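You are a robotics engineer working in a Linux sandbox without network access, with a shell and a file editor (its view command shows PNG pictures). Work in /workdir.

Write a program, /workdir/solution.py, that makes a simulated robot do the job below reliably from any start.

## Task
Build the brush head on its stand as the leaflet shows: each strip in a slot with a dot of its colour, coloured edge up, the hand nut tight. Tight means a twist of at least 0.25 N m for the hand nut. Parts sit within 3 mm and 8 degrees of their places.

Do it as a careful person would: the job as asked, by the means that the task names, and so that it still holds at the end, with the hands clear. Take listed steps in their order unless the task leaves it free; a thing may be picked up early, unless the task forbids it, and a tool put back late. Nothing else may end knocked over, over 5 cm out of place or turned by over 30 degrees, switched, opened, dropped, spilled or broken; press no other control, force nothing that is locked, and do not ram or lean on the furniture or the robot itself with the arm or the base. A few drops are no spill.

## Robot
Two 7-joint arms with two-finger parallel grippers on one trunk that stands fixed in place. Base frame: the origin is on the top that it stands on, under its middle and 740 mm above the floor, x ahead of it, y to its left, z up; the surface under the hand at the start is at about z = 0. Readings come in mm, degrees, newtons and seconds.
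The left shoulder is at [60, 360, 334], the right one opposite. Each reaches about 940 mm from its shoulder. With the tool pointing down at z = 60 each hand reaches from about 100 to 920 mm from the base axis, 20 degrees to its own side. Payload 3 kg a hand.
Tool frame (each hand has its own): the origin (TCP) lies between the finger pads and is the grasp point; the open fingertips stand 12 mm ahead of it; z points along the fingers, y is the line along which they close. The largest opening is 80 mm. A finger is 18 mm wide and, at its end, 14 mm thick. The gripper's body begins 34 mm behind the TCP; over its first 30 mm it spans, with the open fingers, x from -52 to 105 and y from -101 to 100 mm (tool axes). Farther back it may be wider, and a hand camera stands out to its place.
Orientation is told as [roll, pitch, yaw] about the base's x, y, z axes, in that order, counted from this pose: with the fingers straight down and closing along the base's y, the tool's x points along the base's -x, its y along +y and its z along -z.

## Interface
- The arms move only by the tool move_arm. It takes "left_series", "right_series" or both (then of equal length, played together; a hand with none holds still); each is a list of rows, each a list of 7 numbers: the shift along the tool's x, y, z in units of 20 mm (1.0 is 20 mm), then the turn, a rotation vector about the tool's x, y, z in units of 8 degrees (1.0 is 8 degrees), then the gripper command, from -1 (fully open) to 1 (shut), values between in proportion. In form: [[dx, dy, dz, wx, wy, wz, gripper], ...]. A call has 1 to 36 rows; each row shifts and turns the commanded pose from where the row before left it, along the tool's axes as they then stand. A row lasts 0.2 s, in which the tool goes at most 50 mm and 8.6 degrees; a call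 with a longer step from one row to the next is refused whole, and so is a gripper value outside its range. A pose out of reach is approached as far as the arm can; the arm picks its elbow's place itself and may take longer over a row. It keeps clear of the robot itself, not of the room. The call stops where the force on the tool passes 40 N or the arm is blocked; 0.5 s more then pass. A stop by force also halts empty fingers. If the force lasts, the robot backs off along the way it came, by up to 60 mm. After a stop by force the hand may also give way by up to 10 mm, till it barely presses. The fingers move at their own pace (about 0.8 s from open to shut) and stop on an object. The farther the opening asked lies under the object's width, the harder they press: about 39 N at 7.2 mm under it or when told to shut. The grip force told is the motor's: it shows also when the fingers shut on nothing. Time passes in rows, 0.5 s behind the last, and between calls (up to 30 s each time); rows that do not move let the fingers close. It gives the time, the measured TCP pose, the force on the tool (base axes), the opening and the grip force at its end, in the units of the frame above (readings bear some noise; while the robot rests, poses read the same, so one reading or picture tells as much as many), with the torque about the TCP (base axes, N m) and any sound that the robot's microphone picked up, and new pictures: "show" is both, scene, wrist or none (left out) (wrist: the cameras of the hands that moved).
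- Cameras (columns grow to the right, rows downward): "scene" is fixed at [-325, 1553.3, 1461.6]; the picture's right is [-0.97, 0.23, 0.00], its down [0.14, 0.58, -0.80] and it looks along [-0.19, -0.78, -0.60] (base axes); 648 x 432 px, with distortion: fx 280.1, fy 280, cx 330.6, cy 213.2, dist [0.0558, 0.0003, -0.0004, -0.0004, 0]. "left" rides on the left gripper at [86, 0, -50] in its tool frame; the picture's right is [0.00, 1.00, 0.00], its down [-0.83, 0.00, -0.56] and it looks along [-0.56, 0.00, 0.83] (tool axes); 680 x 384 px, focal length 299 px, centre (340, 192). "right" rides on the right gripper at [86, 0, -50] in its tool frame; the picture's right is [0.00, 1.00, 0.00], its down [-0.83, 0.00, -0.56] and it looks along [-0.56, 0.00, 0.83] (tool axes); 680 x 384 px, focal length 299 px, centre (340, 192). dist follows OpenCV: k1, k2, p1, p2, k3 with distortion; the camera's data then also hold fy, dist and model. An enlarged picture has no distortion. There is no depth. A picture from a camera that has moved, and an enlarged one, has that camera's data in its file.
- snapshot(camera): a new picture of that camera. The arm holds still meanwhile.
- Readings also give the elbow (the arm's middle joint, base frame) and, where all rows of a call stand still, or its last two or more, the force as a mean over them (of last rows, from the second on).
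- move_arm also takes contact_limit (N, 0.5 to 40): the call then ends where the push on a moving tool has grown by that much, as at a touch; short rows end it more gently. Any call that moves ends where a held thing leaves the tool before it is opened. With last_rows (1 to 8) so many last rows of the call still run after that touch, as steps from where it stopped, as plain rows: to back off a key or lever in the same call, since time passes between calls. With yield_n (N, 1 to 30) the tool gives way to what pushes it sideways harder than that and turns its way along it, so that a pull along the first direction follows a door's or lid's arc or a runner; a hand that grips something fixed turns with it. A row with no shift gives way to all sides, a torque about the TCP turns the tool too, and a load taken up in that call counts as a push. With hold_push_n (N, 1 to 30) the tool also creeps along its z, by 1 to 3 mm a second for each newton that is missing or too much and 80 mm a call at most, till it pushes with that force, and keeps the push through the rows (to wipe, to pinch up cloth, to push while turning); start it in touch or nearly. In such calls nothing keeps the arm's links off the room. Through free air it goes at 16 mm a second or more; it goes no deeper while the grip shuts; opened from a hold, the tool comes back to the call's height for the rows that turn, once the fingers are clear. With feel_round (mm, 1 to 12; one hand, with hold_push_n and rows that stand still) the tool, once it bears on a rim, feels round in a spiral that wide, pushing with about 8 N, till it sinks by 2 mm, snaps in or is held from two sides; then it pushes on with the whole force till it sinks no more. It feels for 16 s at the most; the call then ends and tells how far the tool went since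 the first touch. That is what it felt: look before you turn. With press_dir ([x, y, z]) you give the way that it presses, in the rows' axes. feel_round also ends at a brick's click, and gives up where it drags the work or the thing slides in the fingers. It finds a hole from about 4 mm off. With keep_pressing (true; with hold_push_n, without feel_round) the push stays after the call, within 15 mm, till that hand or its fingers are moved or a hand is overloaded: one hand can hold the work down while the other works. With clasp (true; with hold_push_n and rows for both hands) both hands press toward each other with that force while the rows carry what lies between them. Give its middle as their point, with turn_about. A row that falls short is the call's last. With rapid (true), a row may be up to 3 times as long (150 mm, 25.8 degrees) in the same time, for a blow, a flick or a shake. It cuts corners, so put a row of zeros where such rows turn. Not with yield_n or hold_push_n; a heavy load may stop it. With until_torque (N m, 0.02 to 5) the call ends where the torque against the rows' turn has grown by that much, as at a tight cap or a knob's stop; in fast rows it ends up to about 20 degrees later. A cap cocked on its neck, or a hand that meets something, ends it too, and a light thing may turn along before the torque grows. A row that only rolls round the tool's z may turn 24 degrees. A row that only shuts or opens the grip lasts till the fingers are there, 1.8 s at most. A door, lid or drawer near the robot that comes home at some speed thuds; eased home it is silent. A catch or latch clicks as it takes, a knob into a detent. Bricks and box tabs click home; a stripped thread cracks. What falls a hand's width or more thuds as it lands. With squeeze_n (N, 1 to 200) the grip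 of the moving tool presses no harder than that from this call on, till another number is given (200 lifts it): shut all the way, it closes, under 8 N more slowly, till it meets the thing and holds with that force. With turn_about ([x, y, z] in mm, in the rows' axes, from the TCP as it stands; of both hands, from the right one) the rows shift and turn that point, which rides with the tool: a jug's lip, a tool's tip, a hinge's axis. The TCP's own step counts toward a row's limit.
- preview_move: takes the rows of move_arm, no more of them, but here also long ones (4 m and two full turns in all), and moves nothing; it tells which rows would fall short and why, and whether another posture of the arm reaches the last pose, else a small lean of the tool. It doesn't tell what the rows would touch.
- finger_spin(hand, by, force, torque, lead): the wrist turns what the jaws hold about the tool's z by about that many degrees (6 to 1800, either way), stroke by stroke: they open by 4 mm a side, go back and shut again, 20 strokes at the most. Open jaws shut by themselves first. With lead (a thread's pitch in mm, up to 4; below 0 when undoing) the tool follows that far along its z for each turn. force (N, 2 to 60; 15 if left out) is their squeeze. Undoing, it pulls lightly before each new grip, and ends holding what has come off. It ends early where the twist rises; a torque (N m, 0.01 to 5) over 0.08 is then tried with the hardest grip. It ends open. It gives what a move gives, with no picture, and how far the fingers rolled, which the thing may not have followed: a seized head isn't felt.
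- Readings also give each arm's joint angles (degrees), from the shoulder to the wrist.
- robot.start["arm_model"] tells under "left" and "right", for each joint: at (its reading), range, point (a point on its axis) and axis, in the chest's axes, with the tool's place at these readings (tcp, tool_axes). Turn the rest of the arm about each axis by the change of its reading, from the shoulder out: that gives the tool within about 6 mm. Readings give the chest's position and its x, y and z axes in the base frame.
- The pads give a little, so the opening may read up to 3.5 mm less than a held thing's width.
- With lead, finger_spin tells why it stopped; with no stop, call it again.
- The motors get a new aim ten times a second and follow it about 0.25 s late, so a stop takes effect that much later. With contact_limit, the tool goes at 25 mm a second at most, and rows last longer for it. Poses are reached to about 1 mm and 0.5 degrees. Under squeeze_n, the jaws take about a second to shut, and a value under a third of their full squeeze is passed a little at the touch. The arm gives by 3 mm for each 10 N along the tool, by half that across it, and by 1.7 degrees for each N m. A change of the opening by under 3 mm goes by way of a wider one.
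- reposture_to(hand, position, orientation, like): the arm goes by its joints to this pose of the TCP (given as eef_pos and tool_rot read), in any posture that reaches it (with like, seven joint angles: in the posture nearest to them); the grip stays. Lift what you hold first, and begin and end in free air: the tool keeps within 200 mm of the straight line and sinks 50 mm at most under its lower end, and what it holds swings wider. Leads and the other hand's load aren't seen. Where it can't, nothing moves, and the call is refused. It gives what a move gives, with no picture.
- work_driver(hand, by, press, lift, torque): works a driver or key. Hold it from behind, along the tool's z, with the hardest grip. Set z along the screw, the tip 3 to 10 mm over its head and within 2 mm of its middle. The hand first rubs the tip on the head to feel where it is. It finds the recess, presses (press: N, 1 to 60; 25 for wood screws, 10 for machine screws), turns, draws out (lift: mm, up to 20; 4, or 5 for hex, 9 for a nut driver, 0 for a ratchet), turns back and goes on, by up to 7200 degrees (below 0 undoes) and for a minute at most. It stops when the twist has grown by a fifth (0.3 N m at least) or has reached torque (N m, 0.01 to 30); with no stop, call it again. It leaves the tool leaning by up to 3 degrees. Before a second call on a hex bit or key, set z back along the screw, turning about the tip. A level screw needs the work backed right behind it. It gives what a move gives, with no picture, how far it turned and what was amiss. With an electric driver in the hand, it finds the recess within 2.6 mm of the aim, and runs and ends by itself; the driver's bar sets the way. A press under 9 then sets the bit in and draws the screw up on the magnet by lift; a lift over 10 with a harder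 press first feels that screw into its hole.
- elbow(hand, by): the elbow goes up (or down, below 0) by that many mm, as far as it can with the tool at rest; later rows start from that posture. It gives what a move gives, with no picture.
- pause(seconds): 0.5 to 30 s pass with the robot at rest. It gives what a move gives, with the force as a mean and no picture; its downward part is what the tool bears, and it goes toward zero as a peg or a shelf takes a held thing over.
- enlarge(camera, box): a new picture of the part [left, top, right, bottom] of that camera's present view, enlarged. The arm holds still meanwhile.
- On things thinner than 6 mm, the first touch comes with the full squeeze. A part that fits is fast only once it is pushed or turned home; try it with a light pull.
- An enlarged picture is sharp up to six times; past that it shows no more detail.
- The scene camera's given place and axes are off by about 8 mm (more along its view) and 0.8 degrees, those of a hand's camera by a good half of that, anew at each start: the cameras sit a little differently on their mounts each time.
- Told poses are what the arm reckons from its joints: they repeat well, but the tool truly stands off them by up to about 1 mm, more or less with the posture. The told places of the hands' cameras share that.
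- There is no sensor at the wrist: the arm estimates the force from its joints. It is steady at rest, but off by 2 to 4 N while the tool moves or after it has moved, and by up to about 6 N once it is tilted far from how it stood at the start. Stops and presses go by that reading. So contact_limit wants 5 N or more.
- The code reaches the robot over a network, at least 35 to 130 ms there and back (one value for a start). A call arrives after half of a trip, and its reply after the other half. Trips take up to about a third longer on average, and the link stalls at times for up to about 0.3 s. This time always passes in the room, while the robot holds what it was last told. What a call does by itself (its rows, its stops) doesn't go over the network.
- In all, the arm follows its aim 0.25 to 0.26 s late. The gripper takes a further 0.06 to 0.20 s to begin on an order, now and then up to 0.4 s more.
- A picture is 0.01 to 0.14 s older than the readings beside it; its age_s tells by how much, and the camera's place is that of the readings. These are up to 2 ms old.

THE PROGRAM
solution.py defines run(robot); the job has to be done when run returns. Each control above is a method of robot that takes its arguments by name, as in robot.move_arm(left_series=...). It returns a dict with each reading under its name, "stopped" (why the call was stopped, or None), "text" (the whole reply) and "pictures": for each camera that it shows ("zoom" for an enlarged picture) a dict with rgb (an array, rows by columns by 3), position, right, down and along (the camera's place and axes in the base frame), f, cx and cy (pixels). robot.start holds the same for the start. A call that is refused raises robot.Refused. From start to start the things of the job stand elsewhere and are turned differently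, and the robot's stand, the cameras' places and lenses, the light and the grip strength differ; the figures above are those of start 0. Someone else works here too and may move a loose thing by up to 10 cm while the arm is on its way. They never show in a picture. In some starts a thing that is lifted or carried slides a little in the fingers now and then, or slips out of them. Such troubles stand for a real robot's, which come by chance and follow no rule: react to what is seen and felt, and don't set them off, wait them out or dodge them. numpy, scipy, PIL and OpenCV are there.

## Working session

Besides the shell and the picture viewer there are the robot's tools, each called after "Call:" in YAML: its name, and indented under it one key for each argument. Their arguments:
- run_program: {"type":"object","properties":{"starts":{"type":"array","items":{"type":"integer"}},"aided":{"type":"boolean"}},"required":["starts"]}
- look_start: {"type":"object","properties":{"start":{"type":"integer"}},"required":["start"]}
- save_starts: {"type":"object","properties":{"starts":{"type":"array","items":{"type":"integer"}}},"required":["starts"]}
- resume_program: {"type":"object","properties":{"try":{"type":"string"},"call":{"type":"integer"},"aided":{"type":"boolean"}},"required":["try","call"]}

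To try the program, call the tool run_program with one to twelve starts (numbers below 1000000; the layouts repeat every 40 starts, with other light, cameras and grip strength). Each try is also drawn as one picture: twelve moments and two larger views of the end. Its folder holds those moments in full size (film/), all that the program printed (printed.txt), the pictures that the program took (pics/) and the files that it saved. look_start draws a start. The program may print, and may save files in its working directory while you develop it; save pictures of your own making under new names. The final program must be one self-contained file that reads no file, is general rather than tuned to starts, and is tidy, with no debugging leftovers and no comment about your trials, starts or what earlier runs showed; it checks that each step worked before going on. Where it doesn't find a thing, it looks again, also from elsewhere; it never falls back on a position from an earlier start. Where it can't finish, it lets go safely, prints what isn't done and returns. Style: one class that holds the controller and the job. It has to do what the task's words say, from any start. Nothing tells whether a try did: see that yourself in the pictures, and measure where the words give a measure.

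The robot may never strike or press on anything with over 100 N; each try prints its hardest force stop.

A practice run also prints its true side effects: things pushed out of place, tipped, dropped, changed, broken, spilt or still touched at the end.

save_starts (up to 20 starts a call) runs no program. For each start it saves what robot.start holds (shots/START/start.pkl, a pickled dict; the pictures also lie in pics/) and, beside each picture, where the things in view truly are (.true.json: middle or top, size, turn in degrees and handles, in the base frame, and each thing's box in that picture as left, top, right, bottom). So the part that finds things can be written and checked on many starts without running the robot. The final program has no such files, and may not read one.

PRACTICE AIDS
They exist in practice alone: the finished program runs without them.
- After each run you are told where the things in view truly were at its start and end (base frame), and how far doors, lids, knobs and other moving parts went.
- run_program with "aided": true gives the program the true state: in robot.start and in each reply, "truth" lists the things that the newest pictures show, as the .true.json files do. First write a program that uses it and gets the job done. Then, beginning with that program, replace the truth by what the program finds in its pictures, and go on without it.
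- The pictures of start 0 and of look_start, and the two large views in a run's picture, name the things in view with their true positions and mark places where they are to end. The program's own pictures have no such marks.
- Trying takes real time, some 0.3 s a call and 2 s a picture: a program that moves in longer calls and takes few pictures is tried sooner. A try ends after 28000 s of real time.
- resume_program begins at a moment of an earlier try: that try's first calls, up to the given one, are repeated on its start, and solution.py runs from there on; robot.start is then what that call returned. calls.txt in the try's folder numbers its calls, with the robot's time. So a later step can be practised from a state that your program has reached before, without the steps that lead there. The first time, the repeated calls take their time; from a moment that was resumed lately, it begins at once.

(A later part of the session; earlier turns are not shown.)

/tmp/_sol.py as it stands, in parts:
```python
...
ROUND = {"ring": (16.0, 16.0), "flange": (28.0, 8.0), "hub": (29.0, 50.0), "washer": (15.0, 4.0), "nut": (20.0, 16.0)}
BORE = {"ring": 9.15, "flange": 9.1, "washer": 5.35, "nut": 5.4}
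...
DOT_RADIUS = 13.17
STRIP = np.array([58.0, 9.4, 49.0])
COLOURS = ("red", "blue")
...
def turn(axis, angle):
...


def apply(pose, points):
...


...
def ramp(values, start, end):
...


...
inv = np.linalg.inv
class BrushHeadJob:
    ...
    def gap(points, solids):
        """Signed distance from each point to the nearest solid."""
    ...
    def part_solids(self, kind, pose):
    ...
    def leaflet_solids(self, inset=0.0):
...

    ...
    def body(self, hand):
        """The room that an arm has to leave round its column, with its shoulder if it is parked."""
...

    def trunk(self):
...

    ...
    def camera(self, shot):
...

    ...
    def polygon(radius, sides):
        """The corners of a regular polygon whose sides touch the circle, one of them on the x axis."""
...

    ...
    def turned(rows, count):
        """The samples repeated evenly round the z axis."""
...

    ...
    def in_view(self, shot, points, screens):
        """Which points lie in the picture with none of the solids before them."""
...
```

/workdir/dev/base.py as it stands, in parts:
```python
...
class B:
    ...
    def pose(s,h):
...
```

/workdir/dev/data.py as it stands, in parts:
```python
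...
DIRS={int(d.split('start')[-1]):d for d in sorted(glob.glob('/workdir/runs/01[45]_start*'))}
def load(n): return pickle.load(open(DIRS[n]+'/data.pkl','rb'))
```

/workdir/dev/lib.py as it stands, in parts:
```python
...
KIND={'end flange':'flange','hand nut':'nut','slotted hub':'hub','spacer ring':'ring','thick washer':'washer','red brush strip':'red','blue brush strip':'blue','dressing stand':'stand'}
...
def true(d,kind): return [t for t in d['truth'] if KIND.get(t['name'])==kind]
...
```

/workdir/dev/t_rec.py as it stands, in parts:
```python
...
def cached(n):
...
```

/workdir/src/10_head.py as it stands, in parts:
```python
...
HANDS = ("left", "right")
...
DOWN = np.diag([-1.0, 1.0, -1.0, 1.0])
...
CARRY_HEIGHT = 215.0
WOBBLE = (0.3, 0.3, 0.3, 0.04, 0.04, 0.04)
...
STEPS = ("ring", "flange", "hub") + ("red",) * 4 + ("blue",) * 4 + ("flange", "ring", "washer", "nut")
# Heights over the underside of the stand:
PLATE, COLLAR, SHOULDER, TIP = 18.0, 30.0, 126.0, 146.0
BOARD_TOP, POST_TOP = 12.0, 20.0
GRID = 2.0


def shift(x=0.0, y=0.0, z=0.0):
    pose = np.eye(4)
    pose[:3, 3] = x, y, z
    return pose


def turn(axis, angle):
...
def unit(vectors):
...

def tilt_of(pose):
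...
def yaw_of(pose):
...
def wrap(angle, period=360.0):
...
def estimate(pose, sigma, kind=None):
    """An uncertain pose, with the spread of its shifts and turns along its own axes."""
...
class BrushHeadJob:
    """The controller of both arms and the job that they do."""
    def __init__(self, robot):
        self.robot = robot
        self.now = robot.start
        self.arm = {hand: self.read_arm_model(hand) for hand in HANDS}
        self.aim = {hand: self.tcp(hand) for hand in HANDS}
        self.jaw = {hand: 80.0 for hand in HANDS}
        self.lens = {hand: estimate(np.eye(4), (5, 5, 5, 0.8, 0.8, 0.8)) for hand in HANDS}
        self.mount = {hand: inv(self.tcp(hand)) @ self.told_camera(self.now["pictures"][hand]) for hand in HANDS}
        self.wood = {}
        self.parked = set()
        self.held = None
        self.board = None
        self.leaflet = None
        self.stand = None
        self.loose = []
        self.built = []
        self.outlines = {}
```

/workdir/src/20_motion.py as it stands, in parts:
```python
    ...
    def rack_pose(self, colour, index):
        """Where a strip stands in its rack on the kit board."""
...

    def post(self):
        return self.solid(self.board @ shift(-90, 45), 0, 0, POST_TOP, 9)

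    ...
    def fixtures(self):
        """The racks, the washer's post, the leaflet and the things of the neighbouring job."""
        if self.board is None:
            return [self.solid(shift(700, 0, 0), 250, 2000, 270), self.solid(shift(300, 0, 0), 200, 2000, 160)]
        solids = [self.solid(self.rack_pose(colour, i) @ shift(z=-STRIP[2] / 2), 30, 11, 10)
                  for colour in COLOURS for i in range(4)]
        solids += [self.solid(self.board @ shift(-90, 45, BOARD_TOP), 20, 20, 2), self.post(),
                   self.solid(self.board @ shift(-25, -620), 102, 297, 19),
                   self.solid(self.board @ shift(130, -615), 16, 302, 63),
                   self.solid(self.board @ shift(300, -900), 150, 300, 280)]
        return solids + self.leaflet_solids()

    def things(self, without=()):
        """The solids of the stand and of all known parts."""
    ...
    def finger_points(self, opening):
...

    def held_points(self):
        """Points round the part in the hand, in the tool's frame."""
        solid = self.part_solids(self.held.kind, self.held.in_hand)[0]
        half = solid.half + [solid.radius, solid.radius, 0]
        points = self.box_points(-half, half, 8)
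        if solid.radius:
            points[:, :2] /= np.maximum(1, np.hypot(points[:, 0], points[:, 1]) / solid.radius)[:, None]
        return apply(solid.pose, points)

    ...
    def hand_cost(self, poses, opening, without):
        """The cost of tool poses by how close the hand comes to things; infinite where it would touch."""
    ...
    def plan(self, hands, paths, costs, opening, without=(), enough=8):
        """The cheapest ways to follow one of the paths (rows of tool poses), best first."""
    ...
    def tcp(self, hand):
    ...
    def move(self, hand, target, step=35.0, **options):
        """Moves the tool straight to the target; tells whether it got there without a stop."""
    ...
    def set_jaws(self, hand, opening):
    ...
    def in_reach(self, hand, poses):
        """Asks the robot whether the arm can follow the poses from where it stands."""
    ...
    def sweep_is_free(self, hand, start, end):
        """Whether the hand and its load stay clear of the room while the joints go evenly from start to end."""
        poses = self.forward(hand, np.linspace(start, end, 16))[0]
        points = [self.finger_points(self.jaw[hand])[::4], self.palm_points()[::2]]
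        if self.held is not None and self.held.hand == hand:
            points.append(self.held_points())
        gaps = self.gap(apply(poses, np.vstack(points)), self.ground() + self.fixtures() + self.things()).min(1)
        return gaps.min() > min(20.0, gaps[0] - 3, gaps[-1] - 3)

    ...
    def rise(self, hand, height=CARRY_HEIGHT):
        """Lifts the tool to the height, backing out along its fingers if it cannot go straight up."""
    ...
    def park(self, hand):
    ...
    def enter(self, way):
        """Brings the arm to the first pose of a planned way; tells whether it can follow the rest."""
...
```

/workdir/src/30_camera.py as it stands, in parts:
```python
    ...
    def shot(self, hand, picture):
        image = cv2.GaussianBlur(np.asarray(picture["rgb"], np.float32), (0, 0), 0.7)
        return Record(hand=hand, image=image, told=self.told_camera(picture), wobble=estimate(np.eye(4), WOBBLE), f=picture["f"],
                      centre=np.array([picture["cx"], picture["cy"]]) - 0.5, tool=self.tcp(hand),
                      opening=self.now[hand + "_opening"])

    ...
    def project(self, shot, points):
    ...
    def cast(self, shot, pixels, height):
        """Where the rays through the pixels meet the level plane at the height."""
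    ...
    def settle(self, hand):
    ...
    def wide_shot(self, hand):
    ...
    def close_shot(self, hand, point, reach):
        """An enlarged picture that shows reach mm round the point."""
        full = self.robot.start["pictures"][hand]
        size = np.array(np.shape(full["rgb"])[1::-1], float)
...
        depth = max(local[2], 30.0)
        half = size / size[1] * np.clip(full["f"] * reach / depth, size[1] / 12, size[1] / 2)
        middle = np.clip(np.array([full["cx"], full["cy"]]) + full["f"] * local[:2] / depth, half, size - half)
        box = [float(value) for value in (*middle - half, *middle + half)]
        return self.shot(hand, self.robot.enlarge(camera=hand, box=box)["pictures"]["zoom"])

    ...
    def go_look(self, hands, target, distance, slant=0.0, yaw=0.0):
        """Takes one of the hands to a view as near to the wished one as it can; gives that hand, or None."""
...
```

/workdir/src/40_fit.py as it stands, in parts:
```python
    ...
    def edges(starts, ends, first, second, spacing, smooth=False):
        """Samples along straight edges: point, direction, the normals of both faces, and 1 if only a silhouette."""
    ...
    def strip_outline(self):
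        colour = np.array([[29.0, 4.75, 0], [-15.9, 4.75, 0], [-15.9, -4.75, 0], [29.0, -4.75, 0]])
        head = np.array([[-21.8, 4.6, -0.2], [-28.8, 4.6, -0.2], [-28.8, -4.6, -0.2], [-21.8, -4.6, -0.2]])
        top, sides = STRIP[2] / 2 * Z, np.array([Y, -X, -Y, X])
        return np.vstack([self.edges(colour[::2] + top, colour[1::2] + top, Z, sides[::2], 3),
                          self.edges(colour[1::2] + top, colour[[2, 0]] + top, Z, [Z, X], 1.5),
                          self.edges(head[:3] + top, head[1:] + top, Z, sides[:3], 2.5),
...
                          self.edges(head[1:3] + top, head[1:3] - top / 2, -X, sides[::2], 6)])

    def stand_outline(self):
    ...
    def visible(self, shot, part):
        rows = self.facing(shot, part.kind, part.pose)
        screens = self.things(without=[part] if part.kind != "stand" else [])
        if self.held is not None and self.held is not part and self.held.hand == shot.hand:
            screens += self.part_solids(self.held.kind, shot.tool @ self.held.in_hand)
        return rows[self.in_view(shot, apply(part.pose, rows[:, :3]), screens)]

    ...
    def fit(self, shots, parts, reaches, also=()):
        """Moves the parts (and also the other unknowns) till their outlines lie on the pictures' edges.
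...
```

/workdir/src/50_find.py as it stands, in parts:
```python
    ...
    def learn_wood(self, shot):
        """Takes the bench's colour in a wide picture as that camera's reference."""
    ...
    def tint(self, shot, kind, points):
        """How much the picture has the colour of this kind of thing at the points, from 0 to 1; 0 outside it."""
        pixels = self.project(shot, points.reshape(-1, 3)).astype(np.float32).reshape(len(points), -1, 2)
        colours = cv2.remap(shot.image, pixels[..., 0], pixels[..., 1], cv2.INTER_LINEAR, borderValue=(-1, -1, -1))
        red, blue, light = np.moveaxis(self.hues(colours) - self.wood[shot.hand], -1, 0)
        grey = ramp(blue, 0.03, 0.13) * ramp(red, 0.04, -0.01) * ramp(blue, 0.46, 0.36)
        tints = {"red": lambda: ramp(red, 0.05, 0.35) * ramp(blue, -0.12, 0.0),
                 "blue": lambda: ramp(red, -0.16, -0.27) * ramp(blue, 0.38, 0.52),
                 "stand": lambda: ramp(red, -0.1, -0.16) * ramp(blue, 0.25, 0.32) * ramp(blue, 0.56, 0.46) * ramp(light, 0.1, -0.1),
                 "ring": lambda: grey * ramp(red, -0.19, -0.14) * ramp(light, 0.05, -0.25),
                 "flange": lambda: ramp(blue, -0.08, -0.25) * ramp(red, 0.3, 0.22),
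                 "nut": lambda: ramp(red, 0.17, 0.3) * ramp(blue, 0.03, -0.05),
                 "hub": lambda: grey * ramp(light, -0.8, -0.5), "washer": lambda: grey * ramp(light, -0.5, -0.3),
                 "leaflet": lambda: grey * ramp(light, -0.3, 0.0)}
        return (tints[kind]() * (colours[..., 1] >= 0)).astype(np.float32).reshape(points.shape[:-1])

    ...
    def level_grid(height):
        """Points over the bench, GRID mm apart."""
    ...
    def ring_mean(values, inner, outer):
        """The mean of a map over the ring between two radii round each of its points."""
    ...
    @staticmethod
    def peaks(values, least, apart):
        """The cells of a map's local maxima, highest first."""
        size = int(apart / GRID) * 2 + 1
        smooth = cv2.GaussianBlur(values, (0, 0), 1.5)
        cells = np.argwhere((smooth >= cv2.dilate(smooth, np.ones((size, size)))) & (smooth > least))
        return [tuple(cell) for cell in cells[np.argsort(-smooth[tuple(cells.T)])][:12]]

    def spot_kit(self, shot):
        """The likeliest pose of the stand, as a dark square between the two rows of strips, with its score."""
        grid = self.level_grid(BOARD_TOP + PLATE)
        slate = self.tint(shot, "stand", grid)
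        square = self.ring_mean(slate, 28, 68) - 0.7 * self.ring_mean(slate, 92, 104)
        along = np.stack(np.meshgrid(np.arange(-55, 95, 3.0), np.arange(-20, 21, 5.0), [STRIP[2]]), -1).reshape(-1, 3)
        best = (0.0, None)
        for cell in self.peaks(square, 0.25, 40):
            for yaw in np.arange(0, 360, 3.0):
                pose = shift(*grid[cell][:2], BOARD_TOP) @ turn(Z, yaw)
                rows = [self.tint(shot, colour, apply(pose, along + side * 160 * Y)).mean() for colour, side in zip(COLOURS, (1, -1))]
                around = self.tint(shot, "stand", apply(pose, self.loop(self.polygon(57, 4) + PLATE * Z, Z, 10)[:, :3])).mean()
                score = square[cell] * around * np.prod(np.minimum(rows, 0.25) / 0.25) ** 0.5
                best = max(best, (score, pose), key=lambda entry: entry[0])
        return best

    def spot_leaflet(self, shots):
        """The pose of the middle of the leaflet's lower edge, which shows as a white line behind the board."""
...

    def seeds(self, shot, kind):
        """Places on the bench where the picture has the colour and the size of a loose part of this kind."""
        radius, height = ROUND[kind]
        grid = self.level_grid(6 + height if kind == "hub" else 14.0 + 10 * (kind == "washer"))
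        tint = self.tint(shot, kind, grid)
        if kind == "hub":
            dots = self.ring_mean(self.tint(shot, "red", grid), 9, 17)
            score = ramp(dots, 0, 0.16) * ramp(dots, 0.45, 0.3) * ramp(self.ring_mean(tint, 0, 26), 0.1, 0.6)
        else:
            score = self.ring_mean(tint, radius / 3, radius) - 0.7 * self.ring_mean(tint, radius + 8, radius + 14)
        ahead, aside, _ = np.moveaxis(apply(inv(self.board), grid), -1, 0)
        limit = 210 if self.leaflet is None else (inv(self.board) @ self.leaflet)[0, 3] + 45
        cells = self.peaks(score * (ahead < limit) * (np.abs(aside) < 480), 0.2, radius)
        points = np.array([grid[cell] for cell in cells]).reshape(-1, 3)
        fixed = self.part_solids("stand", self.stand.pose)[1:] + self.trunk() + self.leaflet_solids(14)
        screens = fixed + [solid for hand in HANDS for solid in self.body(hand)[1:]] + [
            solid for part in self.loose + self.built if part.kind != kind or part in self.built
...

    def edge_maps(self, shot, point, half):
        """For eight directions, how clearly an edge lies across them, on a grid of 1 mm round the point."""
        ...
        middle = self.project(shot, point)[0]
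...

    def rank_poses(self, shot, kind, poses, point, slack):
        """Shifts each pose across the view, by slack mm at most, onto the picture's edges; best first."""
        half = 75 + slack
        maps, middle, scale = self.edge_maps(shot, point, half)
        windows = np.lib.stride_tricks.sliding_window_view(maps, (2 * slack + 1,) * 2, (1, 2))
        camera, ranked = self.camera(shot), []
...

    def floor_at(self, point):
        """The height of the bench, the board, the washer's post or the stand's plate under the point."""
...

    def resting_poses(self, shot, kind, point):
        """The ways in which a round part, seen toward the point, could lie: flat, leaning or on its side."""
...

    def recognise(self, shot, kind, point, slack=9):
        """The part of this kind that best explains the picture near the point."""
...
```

View /workdir/pics/m1.png

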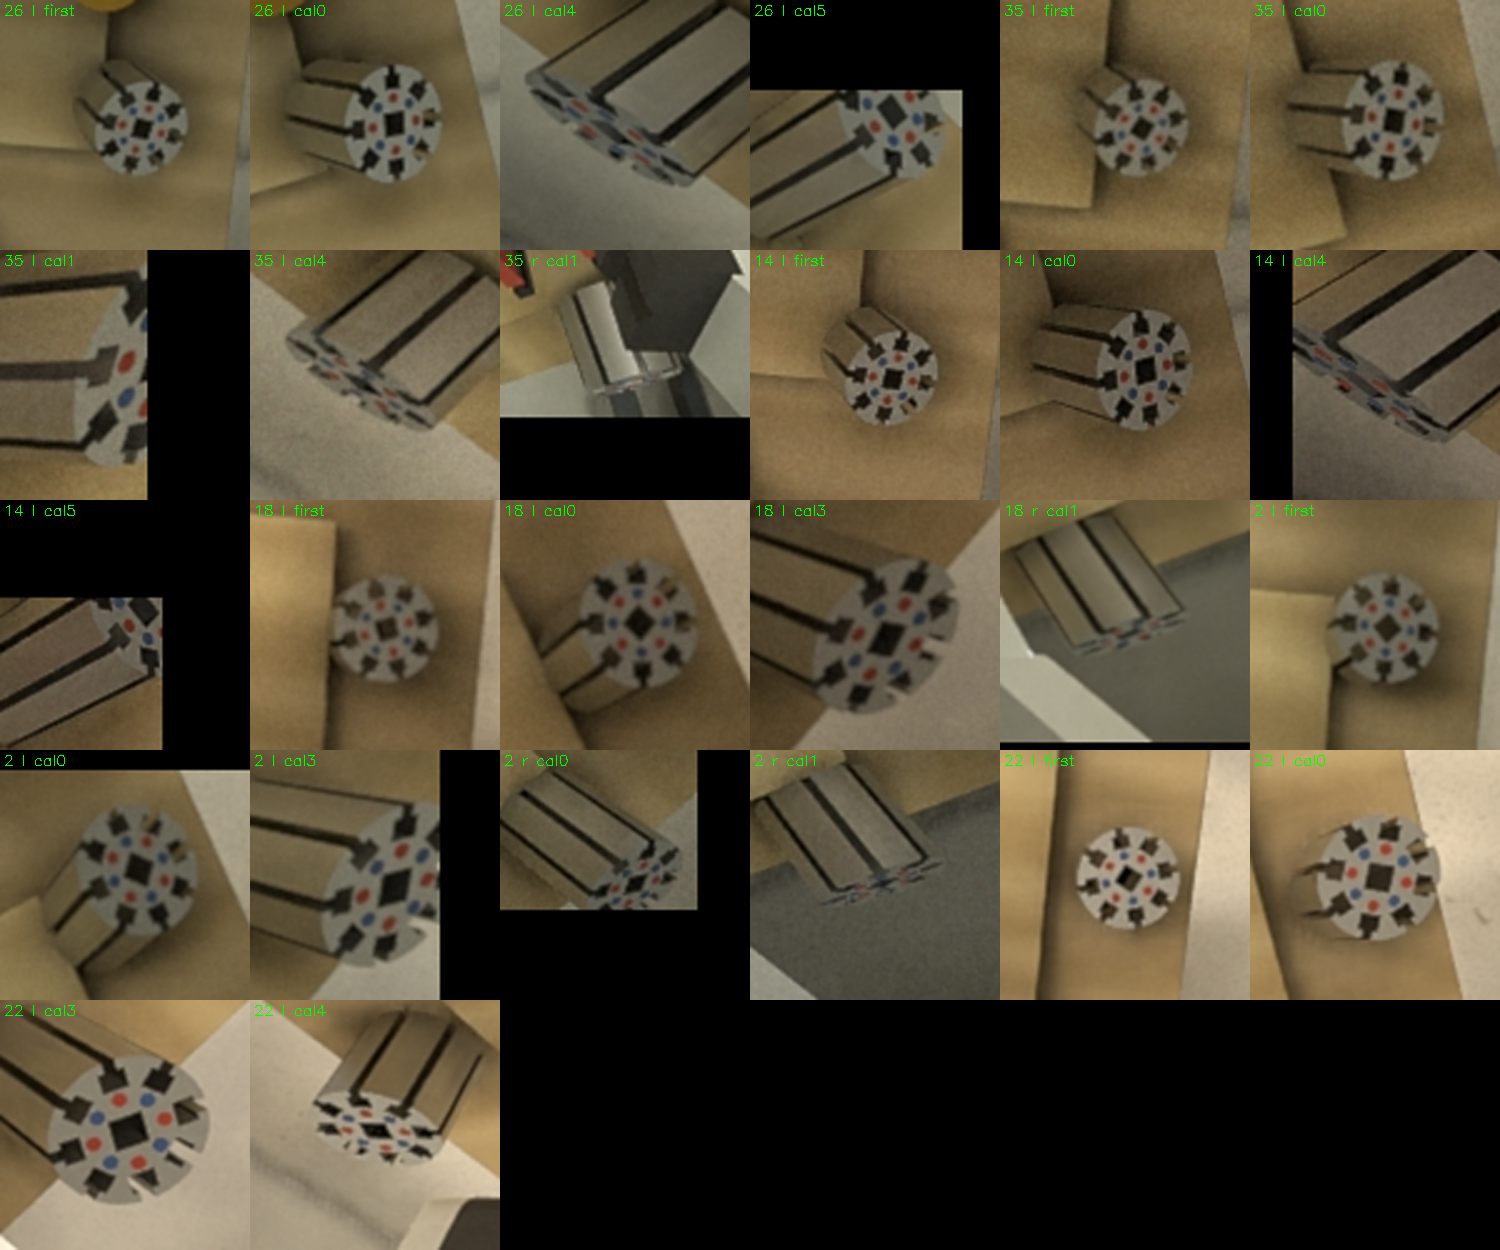

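```bash
cd /workdir; python3 - <<'EOF'
p='/workdir/src/50_find.py'; s=open(p).read()
s=s.replace('''"hub": lambda: grey * ramp(light, -0.8, -0.5), "washer"''','''"dot": lambda: ramp(red, 0.0, 0.15) * ramp(blue, 0.02, 0.09),
                 "hub": lambda: grey, "washer"''')
s=s.replace('''self.tint(shot, "red", grid), 9, 17)''','''self.tint(shot, "dot", grid), 9, 17)''')
s=s.replace("score = ramp(dots, 0, 0.16) * ramp(dots, 0.45, 0.3) * ramp(self.ring_mean(tint, 0, 26), 0.1, 0.6)","score = ramp(dots, 0, 0.16) * ramp(dots, 0.5, 0.35) * ramp(self.ring_mean(tint, 0, 26), 0.1, 0.6)")
old=s[s.index("        ahead, aside, _ = np.moveaxis"):s.index("    def edge_maps(")]
new='''        feet = grid * [1, 1, 0] + Z
        ahead, aside, _ = np.moveaxis(apply(inv(self.board), feet), -1, 0)
        free = self.gap(feet, self.leaflet_solids() + self.trunk() + self.body("left") + self.body("right"))
        cells = self.peaks(score * ((ahead < 230) & (np.abs(aside) < 480) & (free > (radius - 12 if kind == "hub" else -8))), 0.2, radius)
        points = np.array([grid[cell] for cell in cells]).reshape(-1, 3)
        others = [part for part in self.loose if part.kind != kind] + self.built
        screens = (self.part_solids("stand", self.stand.pose)[1:] + self.trunk() + self.body("left") + self.body("right")
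                   + [solid for part in others for solid in self.part_solids(part.kind, part.pose)])
        return [(score[cell], point) for cell, point, clear in zip(cells, points, self.in_view(shot, points, screens)) if clear]

'''
s=s.replace(old,new)
s=s.replace('''        return best

''','''        return best

''')
s+='''
    def likeness(self, shot, part):
        """How well the face of a fitted part has the colour of its kind; turns a hub so that red lies on its x axis."""
        if part.kind in COLOURS:
            return self.tint(shot, part.kind, apply(part.pose, np.outer(np.arange(-10, 26, 3.0), X) + STRIP[2] / 2 * Z)).mean()
        radius, height = ROUND[part.kind]
        face = height / 2 * Z * np.sign((inv(part.pose) @ self.camera(shot))[2, 3])
        if part.kind != "hub":
            return self.tint(shot, part.kind, apply(part.pose, self.polygon((radius + BORE[part.kind]) / 2, 16) + face)).mean()
        dots = self.tint(shot, "dot", apply(part.pose, self.turned(np.array([[*DOT_RADIUS * X + face] + [0] * 10]), 8)[:, :3]))
        if dots[1::2].sum() > dots[::2].sum():
            part.pose = part.prior = part.pose @ turn(Z, 45)
        return abs(dots[::2].mean() - dots[1::2].mean())
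'''
open(p,'w').write(s)
EOF
cd dev; cat > t_seed2.py <<'EOF'
from t_rec import *
from collections import defaultdict
R=defaultdict(list)
for n in sorted(DIRS):
    d,j,shots=cached(n); wide=[s for s in shots if isinstance(s.tag,str) and s.tag!='standzoom']
    for s in wide: j.learn_wood(s)
    j.leaflet=j.spot_leaflet(wide); line=str(n)
    for kind in ROUND:
        T=[np.array(t['centre']) for t in true(d,kind)]; hits=[[] for _ in T]; false=[]
        for s in wide:
            if s.tag not in('first','cal0','cal5'): continue
            for sc,p in j.seeds(s,kind):
                q=j.recognise(s,kind,p); lk=j.likeness(s,q)
                e=[np.linalg.norm(q.pose[:3,3]-t) for t in T]; ok=min(e)<15
                R[kind,ok].append((sc,q.share,lk,min(e),n,*q.pose[:2,3]))
                if ok: hits[np.argmin(e)].append(sc)
        line+='  %s %s'%(kind,[len(h) for h in hits])
    print(line,flush=True)
for k in sorted(R):
    a=np.array(R[k]); print(k,len(a),*[np.percentile(a[:,i],[0,10,50,90,100]) for i in range(4 if k[1] else 3)])
    if not k[1]: print(a[np.argsort(-a[:,1]*a[:,2])[:3]])
EOF
time python3 t_seed2.py
```

```text
0  ring [5, 6]  flange [3, 5]  hub [4]  washer [3]  nut [4]
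2  ring [6, 6]  flange [4, 4]  hub [3]  washer [4]  nut [5]
4  ring [6, 5]  flange [3, 3]  hub [6]  washer [2]  nut [5]
5  ring [4, 6]  flange [5, 5]  hub [2]  washer [3]  nut [6]
12  ring [6, 5]  flange [5, 4]  hub [3]  washer [3]  nut [6]
14  ring [6, 6]  flange [5, 6]  hub [2]  washer [3]  nut [6]
16  ring [5, 2]  flange [4, 6]  hub [6]  washer [3]  nut [6]
18  ring [5, 4]  flange [5, 4]  hub [2]  washer [4]  nut [6]
22  ring [5, 6]  flange [3, 2]  hub [2]  washer [3]  nut [6]
23  ring [4, 4]  flange [4, 4]  hub [3]  washer [2]  nut [4]
26  ring [5, 5]  flange [4, 6]  hub [3]  washer [3]  nut [6]
27  ring [4, 5]  flange [6, 5]  hub [2]  washer [3]  nut [6]
28  ring [6, 5]  flange [6, 3]  hub [4]  washer [3]  nut [5]
35  ring [4, 6]  flange [6, 4]  hub [2]  washer [4]  nut [4]
39  ring [5, 4]  flange [4, 4]  hub [4]  washer [2]  nut [4]
('flange', np.False_) 19 [0.21 0.22 0.24 0.36 0.43] [0.38 0.41 0.55 0.7  0.75] [0.   0.   0.2  0.66 0.7 ]
[[   0.22    0.65    0.65  252.24    4.    386.03 -214.03]
 [   0.24    0.5     0.7   160.88   14.    340.95 -218.87]
 [   0.24    0.48    0.67  471.     23.    278.38    4.64]]
('flange', np.True_) 132 [0.5  0.88 1.   1.   1.  ] [0.63 0.86 0.94 1.   1.  ] [0.5  0.95 1.   1.   1.  ] [0.37 1.03 3.15 7.14 9.57]
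('hub', np.False_) 240 [0.28 0.36 0.58 0.92 1.  ] [0.17 0.3  0.4  0.5  0.75] [0.   0.   0.   0.08 0.5 ]
[[  0.7    0.51   0.5  261.9   18.   490.77 221.04]
 [  0.6    0.48   0.47  94.89   0.   492.3  284.31]
 [  0.74   0.56   0.3  121.49  12.   465.73 247.22]]
('hub', np.True_) 48 [0.35 0.46 0.81 1.   1.  ] [0.45 0.81 0.9  0.94 0.98] [0.   0.75 1.   1.   1.  ] [ 0.17  0.5   1.29  4.64 14.76]
('nut', np.False_) 1 [0.24 0.24 0.24 0.24 0.24] [0.51 0.51 0.51 0.51 0.51] [0.24 0.24 0.24 0.24 0.24]
[[   0.24    0.51    0.24   96.97   28.    232.27 -139.15]]
('nut', np.True_) 79 [0.25 0.74 0.96 0.99 1.  ] [0.67 0.77 0.87 0.94 1.  ] [0.   0.93 1.   1.   1.  ] [ 0.25  1.19  3.85  9.12 13.21]
('ring', np.False_) 294 [0.27 0.38 0.57 0.76 0.87] [0.   0.36 0.52 0.71 1.  ] [0.   0.21 0.75 1.   1.  ]
[[  0.57   1.     1.   162.14  23.   375.72 428.14]
 [  0.44   1.     0.95 128.08  23.   316.82 331.  ]
 [  0.55   0.87   1.   251.05  23.   404.27 773.54]]
('ring', np.True_) 151 [0.5  0.82 0.89 0.94 0.97] [0.65 0.83 0.95 0.98 0.99] [0.37 0.61 1.   1.   1.  ] [ 0.29  1.11  3.12  6.92 11.29]
('washer', np.False_) 671 [0.51 0.59 0.68 0.81 1.  ] [0.   0.44 0.56 0.85 1.  ] [0.   0.69 1.   1.   1.  ]
[[  1.     1.     1.    18.2   28.   248.15 182.54]
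 [  1.     1.     1.    15.58   4.   248.33 134.16]
 [  1.     1.     1.    15.04   5.   248.62  84.4 ]]
('washer', np.True_) 45 [0.93 0.99 1.   1.   1.  ] [0.87 1.   1.   1.   1.  ] [0.82 1.   1.   1.   1.  ] [ 0.26  1.16  2.94 14.13 14.87]
real	4m54.157s
user	5m28.561s
sys	0m1.472s
```

```bash
cd /workdir; df -h . | tail -1; grep -n -i -e spin -e contact runs/011_start0/calls.txt | cut -c1-260 | head; grep -n "finger_spin" -B8 -A6 runs/011_start0/solution.py | tail -40; cat src/50_find.py | sed -n 1,30p | head -5
```

```text
/dev/vda        252G  2.2G   79G   3% /
29:29 103.6 s finger_spin
32:32 170.0 s finger_spin
35:35 241.7 s finger_spin
38:38 284.7 s finger_spin
56-    b.go(h,[380,-62,300]); b.grip(h,45)
57-    b.go(h,[250,140,200],rpy(0,0,60)); b.go(h,[250,140,60]); b.go(h,[250,140,28],step=4,contact_limit=8); b.grip(h,0)
58-    b.go(h,[250,140,200]); b.go(h,[365,95,200]); b.zoomat(h,[365,95,150],22,'tip');b.go(h,[365,95,172]); X(b.go(h,[365,95,153],step=2,contact_limit=8)); b.grip(h,55); b.go(h,[365,95,200]); T(b,'washer')
59-    b.zoomat(h,[365,95,150],22,'tip2')
60-    b.go(h,[342,-186,200],rpy(0,0,20.5)); b.go(h,[342,-186,60]); b.go(h,[342,-186,27],step=4,contact_limit=8); b.grip(h,0)
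61-    b.go(h,[342,-186,200]); b.go(h,[365,95,200],rpy(0,0,90)); b.go(h,[365,95,178]); b.go(h,[365,95,150],step=2,contact_limit=6); X(b.last)
62-    b.snap(h,'nut0'); T(b,'nut')
63-    for i in range(4):
64:        o=robot.finger_spin(hand=h,by=1200,force=15,torque=0.4,lead=1.5); b.last=o; X(o); T(b,'nut')
65-        b.snap(h,'nut%d'%(i+1))
    # ------------------------------------------------------------------ recognising things

    @staticmethod
    def hues(colours):
        """Redness, blueness and brightness on a log scale, where a colour cast is only an offset."""
```

```bash
cd /workdir; python3 - <<'EOF'
p='/workdir/src/50_find.py'; s=open(p).read()
a=s.index("    def seeds(self"); b=s.index("    def edge_maps(")
s=s[:a]+'''    def seed_map(self, shot, kind, grid):
        """Where the picture has the colour and the size of a part of this kind."""
        tint = self.tint(shot, kind, grid)
        if kind in COLOURS:
            return self.ring_mean(tint, 0, 22) ** 0.5
        if kind == "hub":
            dots = self.ring_mean(self.tint(shot, "dot", grid), 9, 17)
            return (0.25 + 0.75 * ramp(dots, 0, 0.16) * ramp(dots, 0.5, 0.35)) * ramp(self.ring_mean(tint, 0, 26), 0.1, 0.6)
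        radius = ROUND[kind][0]
        return self.ring_mean(tint, radius / 3, radius) - 0.7 * self.ring_mean(tint, radius + 8, radius + 14)

    def candidates(self, kind, shots):
        """Places where the wide pictures agree that an unknown part of this kind could lie, likeliest first."""
        grid = self.level_grid({"hub": 56.0, "washer": 20.0, "red": 30.0, "blue": 30.0}.get(kind, 14.0))
        feet = grid * [1, 1, 0] + Z
        ahead, aside, _ = np.moveaxis(apply(inv(self.board), feet), -1, 0)
        robot = self.trunk() + self.body("left") + self.body("right")
        free = self.gap(feet, self.leaflet_solids() + robot) > (17 if kind == "hub" else -8)
        maps = [self.seed_map(shot, kind, grid) * (free & (ahead < 230) & (np.abs(aside) < 480)) for shot in shots]
        cells = self.peaks(np.max(maps, 0), 0.2, 16, 60)
        if not cells:
            return []
        rows, columns = np.array(cells).T
        screens = robot + self.things()[1:]
        seen = np.array([self.in_view(shot, grid[rows, columns], screens) for shot in shots])
        scores = np.array([cv2.dilate(one, np.ones((11, 11)))[rows, columns] for one in maps])
        rating = (scores * seen).sum(0) / (seen.sum(0) + 0.5)
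        return [(rating[i], grid[cells[i]]) for i in np.argsort(-rating) if rating[i] > 0.12]

'''+s[b:]
s=s.replace("def peaks(values, least, apart):","def peaks(values, least, apart, most):").replace("[:12]]","[:most]]").replace("self.peaks(square, 0.25, 40)","self.peaks(square, 0.25, 40, 6)")
a=s.index("    def resting_poses(self"); b=s.index("    def likeness(")
s=s[:a]+'''    def resting_turns(self, kind):
        """The ways in which a part can be turned when it lies somewhere, each with the height of its middle."""
        if kind in COLOURS:
            return [(turn(Z, heading) @ turn(X, roll), STRIP[1 if abs(roll) == 90 else 2] / 2 + 8 * (abs(roll) in (70, 110)))
                    for heading in range(0, 360, 8) for roll in (0, 70, -70, 90, -90, 110, -110)]
        radius, height = ROUND[kind]
        turns = []
        for tilt in range(0, 181 if kind == "nut" else 91, 15):
            lean = np.radians(tilt)
            middle = radius * np.sin(lean) + height / 2 * abs(np.cos(lean))
            turns += [(turn(Z, heading) @ turn(Y, tilt) @ turn(Z, spin), middle)
                      for heading in np.linspace(0, 360, max(1, round(24 * np.sin(lean))), endpoint=False)
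                      for spin in {"hub": range(0, 45, 9), "nut": range(0, 45, 15)}.get(kind, [0])]
        return turns

    def best_fit(self, shot, kind, poses, slack, sigma):
        """Fits the few distinct poses that lie best on the picture's edges, and gives the best of these fits."""
        fits, tried = [], []
        for _, pose in self.rank_poses(shot, kind, poses, slack)[:25]:
            axes = slice(0, 3) if kind in COLOURS else slice(2, 3)
            if len(tried) < 5 and all((pose[:3, axes] * other[:3, axes]).sum(0).min() < 0.97 for other in tried):
                tried.append(pose)
                fits.append(estimate(pose, sigma, kind))
                self.fit([shot], fits[-1:], (3, 2, 1.2, 0.7))
        return max(fits, key=lambda part: part.seen * (part.share - 0.5))

    def recognise(self, shot, kind, point, slack=10):
        """The part of this kind that lies toward the point, or None if the picture shows none."""
        pixel, floor, poses = self.project(shot, point), self.floor_at(point), []
        for pose, middle in self.resting_turns(kind):
            mark = pose[:3, 2] * ROUND["hub"][1] / 2 * (kind == "hub" and pose[2, 2] > 0.4)
            rest = floor if np.abs(pose[2, :3]).max() > 0.99 or kind in COLOURS else max(0.0, floor - BOARD_TOP)
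            poses.append(shift(*self.cast(shot, pixel, rest + middle + mark[2])[0] - mark) @ pose)
        part = self.best_fit(shot, kind, poses, slack + 10 * (kind in COLOURS), (5, 5, 5, 12, 12, 12))
        self.lay_flat(shot, part)
        if kind == "hub" and part.share > 0.7 and part.pose[2, 2] > 0.5 and self.likeness(shot, part) < 0.2:
            part.pose = part.pose @ turn(X, 180)
            return part
        return part if self.is_seen(shot, part) else None

    def lay_flat(self, shot, part):
        """Sets a part that seems nearly level flat on its floor, if the picture bears that out."""
        if part.kind in ("ring", "flange", "washer") and part.pose[2, 2] < 0:
            part.pose = part.pose @ turn(X, 180)
        if part.kind in COLOURS or tilt_of(part.pose) > 14:
            return
        height = self.floor_at(part.pose[:3, 3]) + ROUND[part.kind][1] / 2
        middle = self.cast(shot, self.project(shot, part.pose[:3, 3]), height)[0]
        flat = estimate(shift(*middle) @ turn(Z, yaw_of(part.pose)), (4, 4, 0.4, 0.1, 0.1, 8), part.kind)
        self.fit([shot], [flat], (2, 1.2, 0.7))
        if flat.share > part.share - 0.08 and abs(height - part.pose[2, 3]) < 11:
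            part.pose, part.share, part.seen = flat.pose, flat.share, flat.seen

    def is_seen(self, shot, part):
        """Whether enough of a fitted part's outline was found, with the right colour in it."""
        sideways = part.kind == "hub" and part.pose[2, 2] < 0.5
        return (part.seen >= 40 and part.share > (0.55 if part.kind in COLOURS or sideways else 0.7)
                and (sideways or self.likeness(shot, part) > (0.3 if part.share < 0.85 else 0.1)))

'''+s[b:]
s=s.replace('''    def rank_poses(self, shot, kind, poses, point, slack):
        """Shifts each pose across the view, by slack mm at most, onto the picture's edges; best first."""
        half = 75 + slack
        maps, middle, scale = self.edge_maps(shot, point, half)
''','''    def rank_poses(self, shot, kind, poses, slack):
        """Shifts each pose across the view, by slack mm at most, onto the picture's edges; best first."""
        half = (130 if kind == "stand" else 75) + slack
        maps, middle, scale = self.edge_maps(shot, np.mean(poses, 0)[:3, 3], half)
''')
s+='''
    def sees(self, hand, point):
        """Whether the hand's camera now looks down at the point from near enough."""
        shot = Record(hand=hand, image=np.empty(self.frame), told=self.tcp(hand) @ self.mount[hand], tool=self.tcp(hand),
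                      wobble=estimate(np.eye(4), WOBBLE), f=self.focal, centre=np.array(self.frame[::-1]) / 2,
                      opening=self.now[hand + "_opening"])
        sight = self.camera(shot)[:3, 3] - point
        around = point + np.vstack([self.polygon(40, 8), 30 * Z])
        return np.linalg.norm(sight) < 380 and unit(sight)[2] > 0.88 and self.in_view(shot, around, self.things()[1:4]).all()

    def examine(self, kind, point):
        """Takes a close look at the point; adds and gives the part of this kind that lies there, if it is new."""
        hand = next((hand for hand in HANDS if hand not in self.parked and self.sees(hand, point)), None)
        hand = hand or self.go_look(HANDS, point, 290)
        part = hand and self.recognise(self.close_shot(hand, point, 55), kind, point)
        if not part or any(np.linalg.norm(part.pose[:3, 3] - other.pose[:3, 3]) < 12 for other in self.loose + self.built
                           if other.kind == kind):
            return None
        self.loose = [other for other in self.loose if np.linalg.norm(other.pose[:3, 3] - part.pose[:3, 3]) > 12] + [part]
        return part

    def loose_parts(self, kind):
        return [part for part in self.loose if part.kind == kind]

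    def look_for(self, kind, shots, count, most=4):
        """Examines the likeliest places in the pictures till count loose parts of the kind are known."""
        for _, point in self.candidates(kind, shots):
            if len(self.loose_parts(kind)) >= count or most == 0:
                break
            if self.gap(point[None], self.things()[1:])[0] > 0:
                most -= 1
                self.examine(kind, point)
        return len(self.loose_parts(kind)) >= count

    def wide_look(self, hands, target, distance, slant=0.0, yaw=0.0):
        """A wide picture of the target in a list, which is empty if no hand gets there."""
        hand = self.go_look(hands, np.asarray(target, float), distance, slant, yaw)
        if hand is None:
            return []
        shot = self.wide_shot(hand)
        self.learn_wood(shot)
        return [shot]

    def search(self, kind, count, near):
        """Looks round the point and then over the whole bench till count loose parts of the kind are known."""
        places = [(-60, 200), (-60, -200), (-150, 0), (90, 0), (40, 330), (40, -330), (-170, 250), (-170, -250)]
        for target in [near * [1, 1, 0]] + [apply(self.board, np.array([[x, y, 0.0]]))[0] for x, y in places]:
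            shots = self.wide_look(HANDS, target, 380)
            if shots and self.look_for(kind, shots, count, 3):
                return True
        return False
'''
open(p,'w').write(s)

p='/workdir/src/40_fit.py'; s=open(p).read()
s=s.replace('''                          self.edges(colour[3] + top, colour[3] - top / 2, X, -Y, 6),
                          self.edges(head[1:3] + top, head[1:3] - top / 2, -X, sides[::2], 6)])
''','''                          self.edges(colour[[0, 3]] * [1, 0.8, 1] + top, colour[[0, 3]] * [1, 0.8, 1] - top, Y, Y, 6)[:8],
                          self.edges(colour[3] + top, colour[3] - top, X, -Y, 6),
                          self.edges(colour[2] + top, colour[2] - top, -Y, -Y, 6),
                          self.edges(head[1:3] + top, head[1:3] - 0.85 * top, -X, sides[::2], 6),
                          self.edges(colour[::2] - top, colour[1::2] - top, -Z, sides[::2], 6)])
''').replace("self.edges(colour[[0, 3]] * [1, 0.8, 1] + top, colour[[0, 3]] * [1, 0.8, 1] - top, Y, Y, 6)[:8],","self.edges(colour[0] - Y + top, colour[0] - Y - top, Y, Y, 8),")
s=s.replace('''        screens = self.things(without=[part] if part.kind != "stand" else [])
''','''        screens = self.things(without=[part] if part.kind != "stand" else []) + self.racks()
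''')
open(p,'w').write(s)

p='/workdir/src/20_motion.py'; s=open(p).read()
s=s.replace('''        solids = [self.solid(self.rack_pose(colour, i) @ shift(z=-STRIP[2] / 2), 30, 11, 10)
                  for colour in COLOURS for i in range(4)]
        solids += [self.solid(self.board @ shift(-90, 45, BOARD_TOP), 20, 20, 2), self.post(),
                   self.solid(self.board @ shift(-25, -620), 102, 297, 19),
                   self.solid(self.board @ shift(130, -615), 16, 302, 63),
                   self.solid(self.board @ shift(300, -900), 150, 300, 280)]
        return solids + self.leaflet_solids()
''','''        return self.racks() + self.leaflet_solids() + [
            self.solid(self.board @ shift(-90, 45, BOARD_TOP), 20, 20, 2), self.post(),
            self.solid(self.board @ shift(-25, -620), 102, 297, 19),
            self.solid(self.board @ shift(130, -615), 16, 302, 63),
            self.solid(self.board @ shift(300, -900), 150, 300, 280)]
''')
s=s.replace('''    def post(self):''','''    def racks(self):
        return [self.solid(self.rack_pose(colour, i) @ shift(z=-STRIP[2] / 2), 30, 11, 10) for colour in COLOURS for i in range(4)]

    def post(self):''')
s=s.replace('''    def held_points(self):
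        """Points round the part in the hand, in the tool's frame."""
        solid = self.part_solids(self.held.kind, self.held.in_hand)[0]
''','''    def part_points(self, kind, pose):
        """Points on the surface of a part."""
        solid = self.part_solids(kind, pose)[0]
''').replace("points.append(self.held_points())","points.append(self.part_points(self.held.kind, self.held.in_hand))")
open(p,'w').write(s)

p='/workdir/src/10_head.py'; s=open(p).read()
s=s.replace("        self.wood = {}\n",'''        self.frame = np.shape(self.now["pictures"]["left"]["rgb"])[:2]
        self.focal = self.now["pictures"]["left"]["f"]
        self.wood = {}
''')
s=s.replace("        self.held = None\n","        self.builders = HANDS\n        self.held = None\n")
s=s.replace('''GRID = 2.0
''','''GRID = 2.0
SLOT_RADIUS = 46.8

# How many mm of its height the pads should cover on each part, best first.
OVERLAPS = {"ring": (13, 10, 16, 7), "flange": (6.4, 5.2, 9, 13), "hub": (20, 16, 25), "washer": (7.5, 6), "nut": (12, 9.5, 7),
            "red": (14.5, 12, 9.5), "blue": (14.5, 12, 9.5)}
# Sideways offsets in the tool's x and y for further tries when a part doesn't go on.
NUDGES = ((0, 0), (0, 0), (0.9, 0), (-0.9, 0), (0, 0.9), (0, -0.9), (1.8, 0), (-1.8, 0))
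''')
open(p,'w').write(s)

p='/workdir/src/30_camera.py'; s=open(p).read()
old=s[s.index('        full = self.robot.start["pictures"][hand]'):s.index("        box = [float")]
s=s.replace(old,'''        size = np.array(self.frame[::-1], float)
        local = apply(inv(self.tcp(hand) @ self.mount[hand] @ self.lens[hand].pose), np.atleast_2d(point))[0]
        depth = max(local[2], 30.0)
        half = size / size[1] * np.clip(self.focal * reach / depth, size[1] / 12, size[1] / 2)
        middle = np.clip(size / 2 + self.focal * local[:2] / depth, half, size - half)
''')
open(p,'w').write(s)
EOF
cat > src/60_grasp.py <<'EOF'
    # ------------------------------------------------------------------ planning grips

    @staticmethod
    def size_of(kind):
        """The width and the height of a part."""
        return (STRIP[1], STRIP[2]) if kind in COLOURS else (2 * ROUND[kind][0], ROUND[kind][1])

    @staticmethod
    def width_in(kind, in_hand):
        """The width of a part between the fingers."""
        if kind in COLOURS:
            return STRIP[np.abs(in_hand[1, :3]).argmax()]
        return 37.0 if kind == "nut" else 2 * ROUND[kind][0]

    def grips(self, part, spins, pitches, rolls=(0,)):
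        """Tool poses that pinch a part near its top, each with a cost; a pitch of 0 comes from over its top."""
        kind, frame, grips = part.kind, part.pose, []
        if kind not in COLOURS + ("nut",) and tilt_of(frame) > 1:
            frame = frame @ turn(Z, np.degrees(np.arctan2(frame[2, 1], frame[2, 0])))
        for pitch in pitches:
            cos, sin = np.cos(np.radians(pitch)), np.sin(np.radians(pitch))
            for rank, overlap in enumerate(OVERLAPS[kind]):
                height = max(self.size_of(kind)[1] / 2 - overlap + 9 / max(abs(cos), abs(sin)), 0)
                height *= 1 if kind in COLOURS else np.sign(cos) * (abs(cos) > 0.4)
                backs = (3, 7, 11) if abs(cos) <= 0.4 or (kind in COLOURS and frame[2, 2] < 0.7) else (3,)
                for spin in spins:
                    for roll in rolls:
                        for back in backs:
                            tool = (frame @ shift(1.5 * (kind in COLOURS), 0, height) @ turn(Z, spin) @ turn(Y, pitch)
                                    @ turn(X, roll) @ DOWN @ shift(z=-back))
                            lean = 180 - tilt_of(tool)
                            if lean < 56:
                                grips.append((tool, 2.5 * rank + 0.2 * abs(pitch) + 0.12 * lean + 1.2 * abs(roll) + 0.5 * (back - 3)))
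        return grips

    def plan_pick(self, part, hands, grips, opening, enough=6):
        """Ways to a grip: down from the carrying height to a pose with a view of the part, and on along the fingers."""
        paths, costs = [], []
        for tool, cost in grips:
            view = tool @ shift(z=-75)
            lift = max(CARRY_HEIGHT - view[2, 3], 1.0)
            starts = [shift(z=lift) @ view] + [view @ shift(z=lift / tool[2, 2])] * int(tool[2, 2] > -0.98)
            paths += [[start, view, tool] for start in starts]
            costs += [cost] * len(starts)
        ways = self.plan(hands, paths, costs, opening, [part], enough) if paths else []
        for way in ways:
            way.opening, way.in_hand = opening, inv(way.path[-1]) @ part.pose
        return ways

    def seats(self, kind):
        """The poses in which the next part of this kind may end on the stand."""
        if kind in COLOURS:
            hub = next(part for part in self.built if part.kind == "hub")
            slots = [hub.pose @ turn(Z, 90 * k + 45 * COLOURS.index(kind)) @ shift(SLOT_RADIUS, 0, -0.5) for k in range(4)]
            return [slot for slot in slots if all(np.linalg.norm(slot[:3, 3] - part.pose[:3, 3]) > 15 for part in self.built)]
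        below = COLLAR + sum(ROUND[part.kind][1] for part in self.built if part.kind in ROUND)
        return [self.stand.pose @ shift(z=below + ROUND[kind][1] / 2) @ turn(Z, yaw)
                for yaw in range(0, 360, 90 if kind == "hub" else 30)]

    def release_pose(self, kind, seat, in_hand):
        """The tool's pose when the part is as far down toward its seat as the hand can take it."""
        tool = seat @ inv(in_hand)
        if kind in COLOURS:
            return tool
        if kind == "nut":
            return shift(z=4) @ tool
        tip = self.stand.pose[2, 3] + TIP
        lift = max(tip - 30.5 - tool[2, 3], 1.0)
        if kind == "washer":
            lift = seat[2, 3] - ROUND[kind][1] / 2 + 1 - apply(tool, self.finger_points(0))[:, 2].min()
        return shift(z=max(lift, 1.0)) @ tool

    def mount_path(self, kind, seat, in_hand):
        """The poses from which the hand looks at the stand, hovers over the seat, and lets go."""
        last = self.release_pose(kind, seat, in_hand)
        tip = self.stand.pose[2, 3] + TIP
        lowest = self.part_points(kind, last @ in_hand)[:, 2].min()
        over = shift(z=max(tip + (28 if kind in COLOURS else 45) - lowest, tip + 72 - last[2, 3])) @ last
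        eye = (over @ self.mount["left"])[:3, 3]
        target = self.stand.pose[:3, 3] + (SHOULDER - 22 if kind in COLOURS else TIP) * Z
        sight = over[:3, :3] @ np.array([-np.sin(np.radians(22)), 0, np.cos(np.radians(22))])
        return [shift(*(target - eye - sight * (target - eye)[2] / sight[2])) @ over, over, last]

    def plan_mount(self, hand, kind, in_hand):
        seats = self.seats(kind)
        paths = [self.mount_path(kind, seat, in_hand) for seat in seats]
        ways = self.plan([hand], paths, np.zeros(len(paths)), self.width_in(kind, in_hand) + 6, enough=4)
        for way in ways:
            way.seat = way.index
        return ways

    def plan_fetch(self, part):
        """Ways to pick the part up with a grip that also serves to mount it."""
        if part.kind not in COLOURS:
            grips = self.grips(part, range(0, 360, 45 if part.kind == "nut" else 15), (0,))
            return self.plan_pick(part, self.builders, grips, self.size_of(part.kind)[0] + 16)
        ways = []
        for spin, pitch in [(spin, pitch) for pitch in (0, 15, -15, 30, -30) for spin in (0, 180)]:
            penalty = 6.0 * (spin == 180)
            if ways and min(way.cost for way in ways) < 0.2 * abs(pitch) + penalty + 12:
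                continue
            for hand in HANDS:
                picks = self.plan_pick(part, [hand], self.grips(part, [spin], [pitch], (0, 5, -5, 10, -10)), 22.0, 2)
                mounts = picks and self.plan_mount(hand, part.kind, self.upright_in_hand(picks[0].in_hand))
                for way in picks if mounts else ():
                    way.cost += penalty + mounts[0].cost
                    ways.append(way)
        return sorted(ways, key=lambda way: way.cost)

    @staticmethod
    def upright_in_hand(in_hand):
        """The pose that a part takes once the pads have turned its axis into their plane and centred it."""
        axis = in_hand[:3, 2]
        settled = turn(unit(np.cross(axis, axis * [1, 0, 1])), np.degrees(np.arcsin(abs(axis[1])))) @ in_hand
        settled[1, 3] = 0.0
        return settled

    def free_spots(self, part):
        """Level places on the board where there is room to grip the part from above."""
        places = [(-82, y) for y in range(-240, 241, 30)] + [(x, y) for x in (-40, 0, 40) for y in (-244, 244)]
        spots = apply(self.board, np.array([[x, y, BOARD_TOP + 4] for x, y in places]))
        room = self.gap(spots, self.fixtures() + self.things([part])) - (29 if part.kind in COLOURS else ROUND[part.kind][0])
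        away = np.array([np.linalg.norm(spots[:, :2] - self.arm[hand].shoulder[:2], axis=1) for hand in self.builders])
        handy = ((away > 295) & (away < 720)).any(0) & (np.linalg.norm(spots[:, :2] - self.stand.pose[:2, 3], axis=1) > 120)
        return [(spot, 0.3 * max(40 - gap, 0)) for spot, gap, good in zip(spots, room, handy) if good and gap > 8]

    def plan_set_down(self, hand, part, in_hand):
        """Ways to put a part on a free spot, so nearly upright that it falls flat; an overturned one goes on edge."""
        kind, axis = part.kind, in_hand[:3, 2]
        pitch = np.degrees(np.arctan2(axis[0], -axis[2]))
        if kind in ("ring", "flange", "washer"):
            pitch = wrap(pitch, 180)
        leans = (0,) if kind in COLOURS else (0, 12, 20) if kind == "hub" else (0, 15, 30, 42)
        opening = self.width_in(kind, in_hand) + 10
        paths, costs = [], []
        for lean in leans + (90,) * int(abs(pitch) > 110):
            slant = pitch - np.sign(pitch) * lean
            if abs(slant) > 52 or lean > abs(pitch) + 1:
                continue
            tool = turn(Y, slant) @ DOWN
            height = max(0.5 - self.part_points(kind, tool @ in_hand)[:, 2].min(),
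                         1.6 - apply(tool, self.finger_points(opening))[:, 2].min())
            for spot, cost in self.free_spots(part):
                for yaw in range(0, 360, 30):
                    last = shift(*spot[:2], BOARD_TOP + height) @ turn(Z, yaw) @ shift(*-(tool @ in_hand)[:2, 3]) @ tool
                    near = shift(z=55) @ last
                    lift = CARRY_HEIGHT - near[2, 3]
                    starts = [shift(z=lift) @ near] + [near @ shift(z=lift / last[2, 2])] * int(abs(slant) > 12)
                    paths += [[start, near, last] for start in starts]
                    costs += [cost + 0.35 * lean + 0.1 * abs(slant)] * len(starts)
        return self.plan([hand], paths, costs, opening, [part], 4) if paths else []

    def plan_shift(self, part):
        """Ways to pick the part up with any grip from which it can be set down at a better place."""
        if part.kind in COLOURS:
            choices = [((0, 180), STRIP[1] + 13), ((90, 270), STRIP[0] + 16)]
        else:
            choices = [(range(0, 360, 45 if part.kind == "nut" else 15), self.size_of(part.kind)[0] + 16)]
        ways = []
        for spins, opening in choices:
            for most in (45, 90, 180):
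                pitches = [pitch for pitch in range(-180, 181, 15) if abs(pitch) <= most]
                picks = self.plan_pick(part, HANDS, self.grips(part, spins, pitches), opening)
                ways += [way for way in picks if self.plan_set_down(way.hand, part, self.upright_in_hand(way.in_hand))]
                if ways:
                    break
        return sorted(ways, key=lambda way: way.cost)

    # ------------------------------------------------------------------ handling parts

    def forget(self, part):
        self.loose = [other for other in self.loose if other is not part]
        self.last_seen = part.pose[:3, 3]

    def look_again(self, hand, part):
        """Measures a loose part from close by; tells whether it is still there."""
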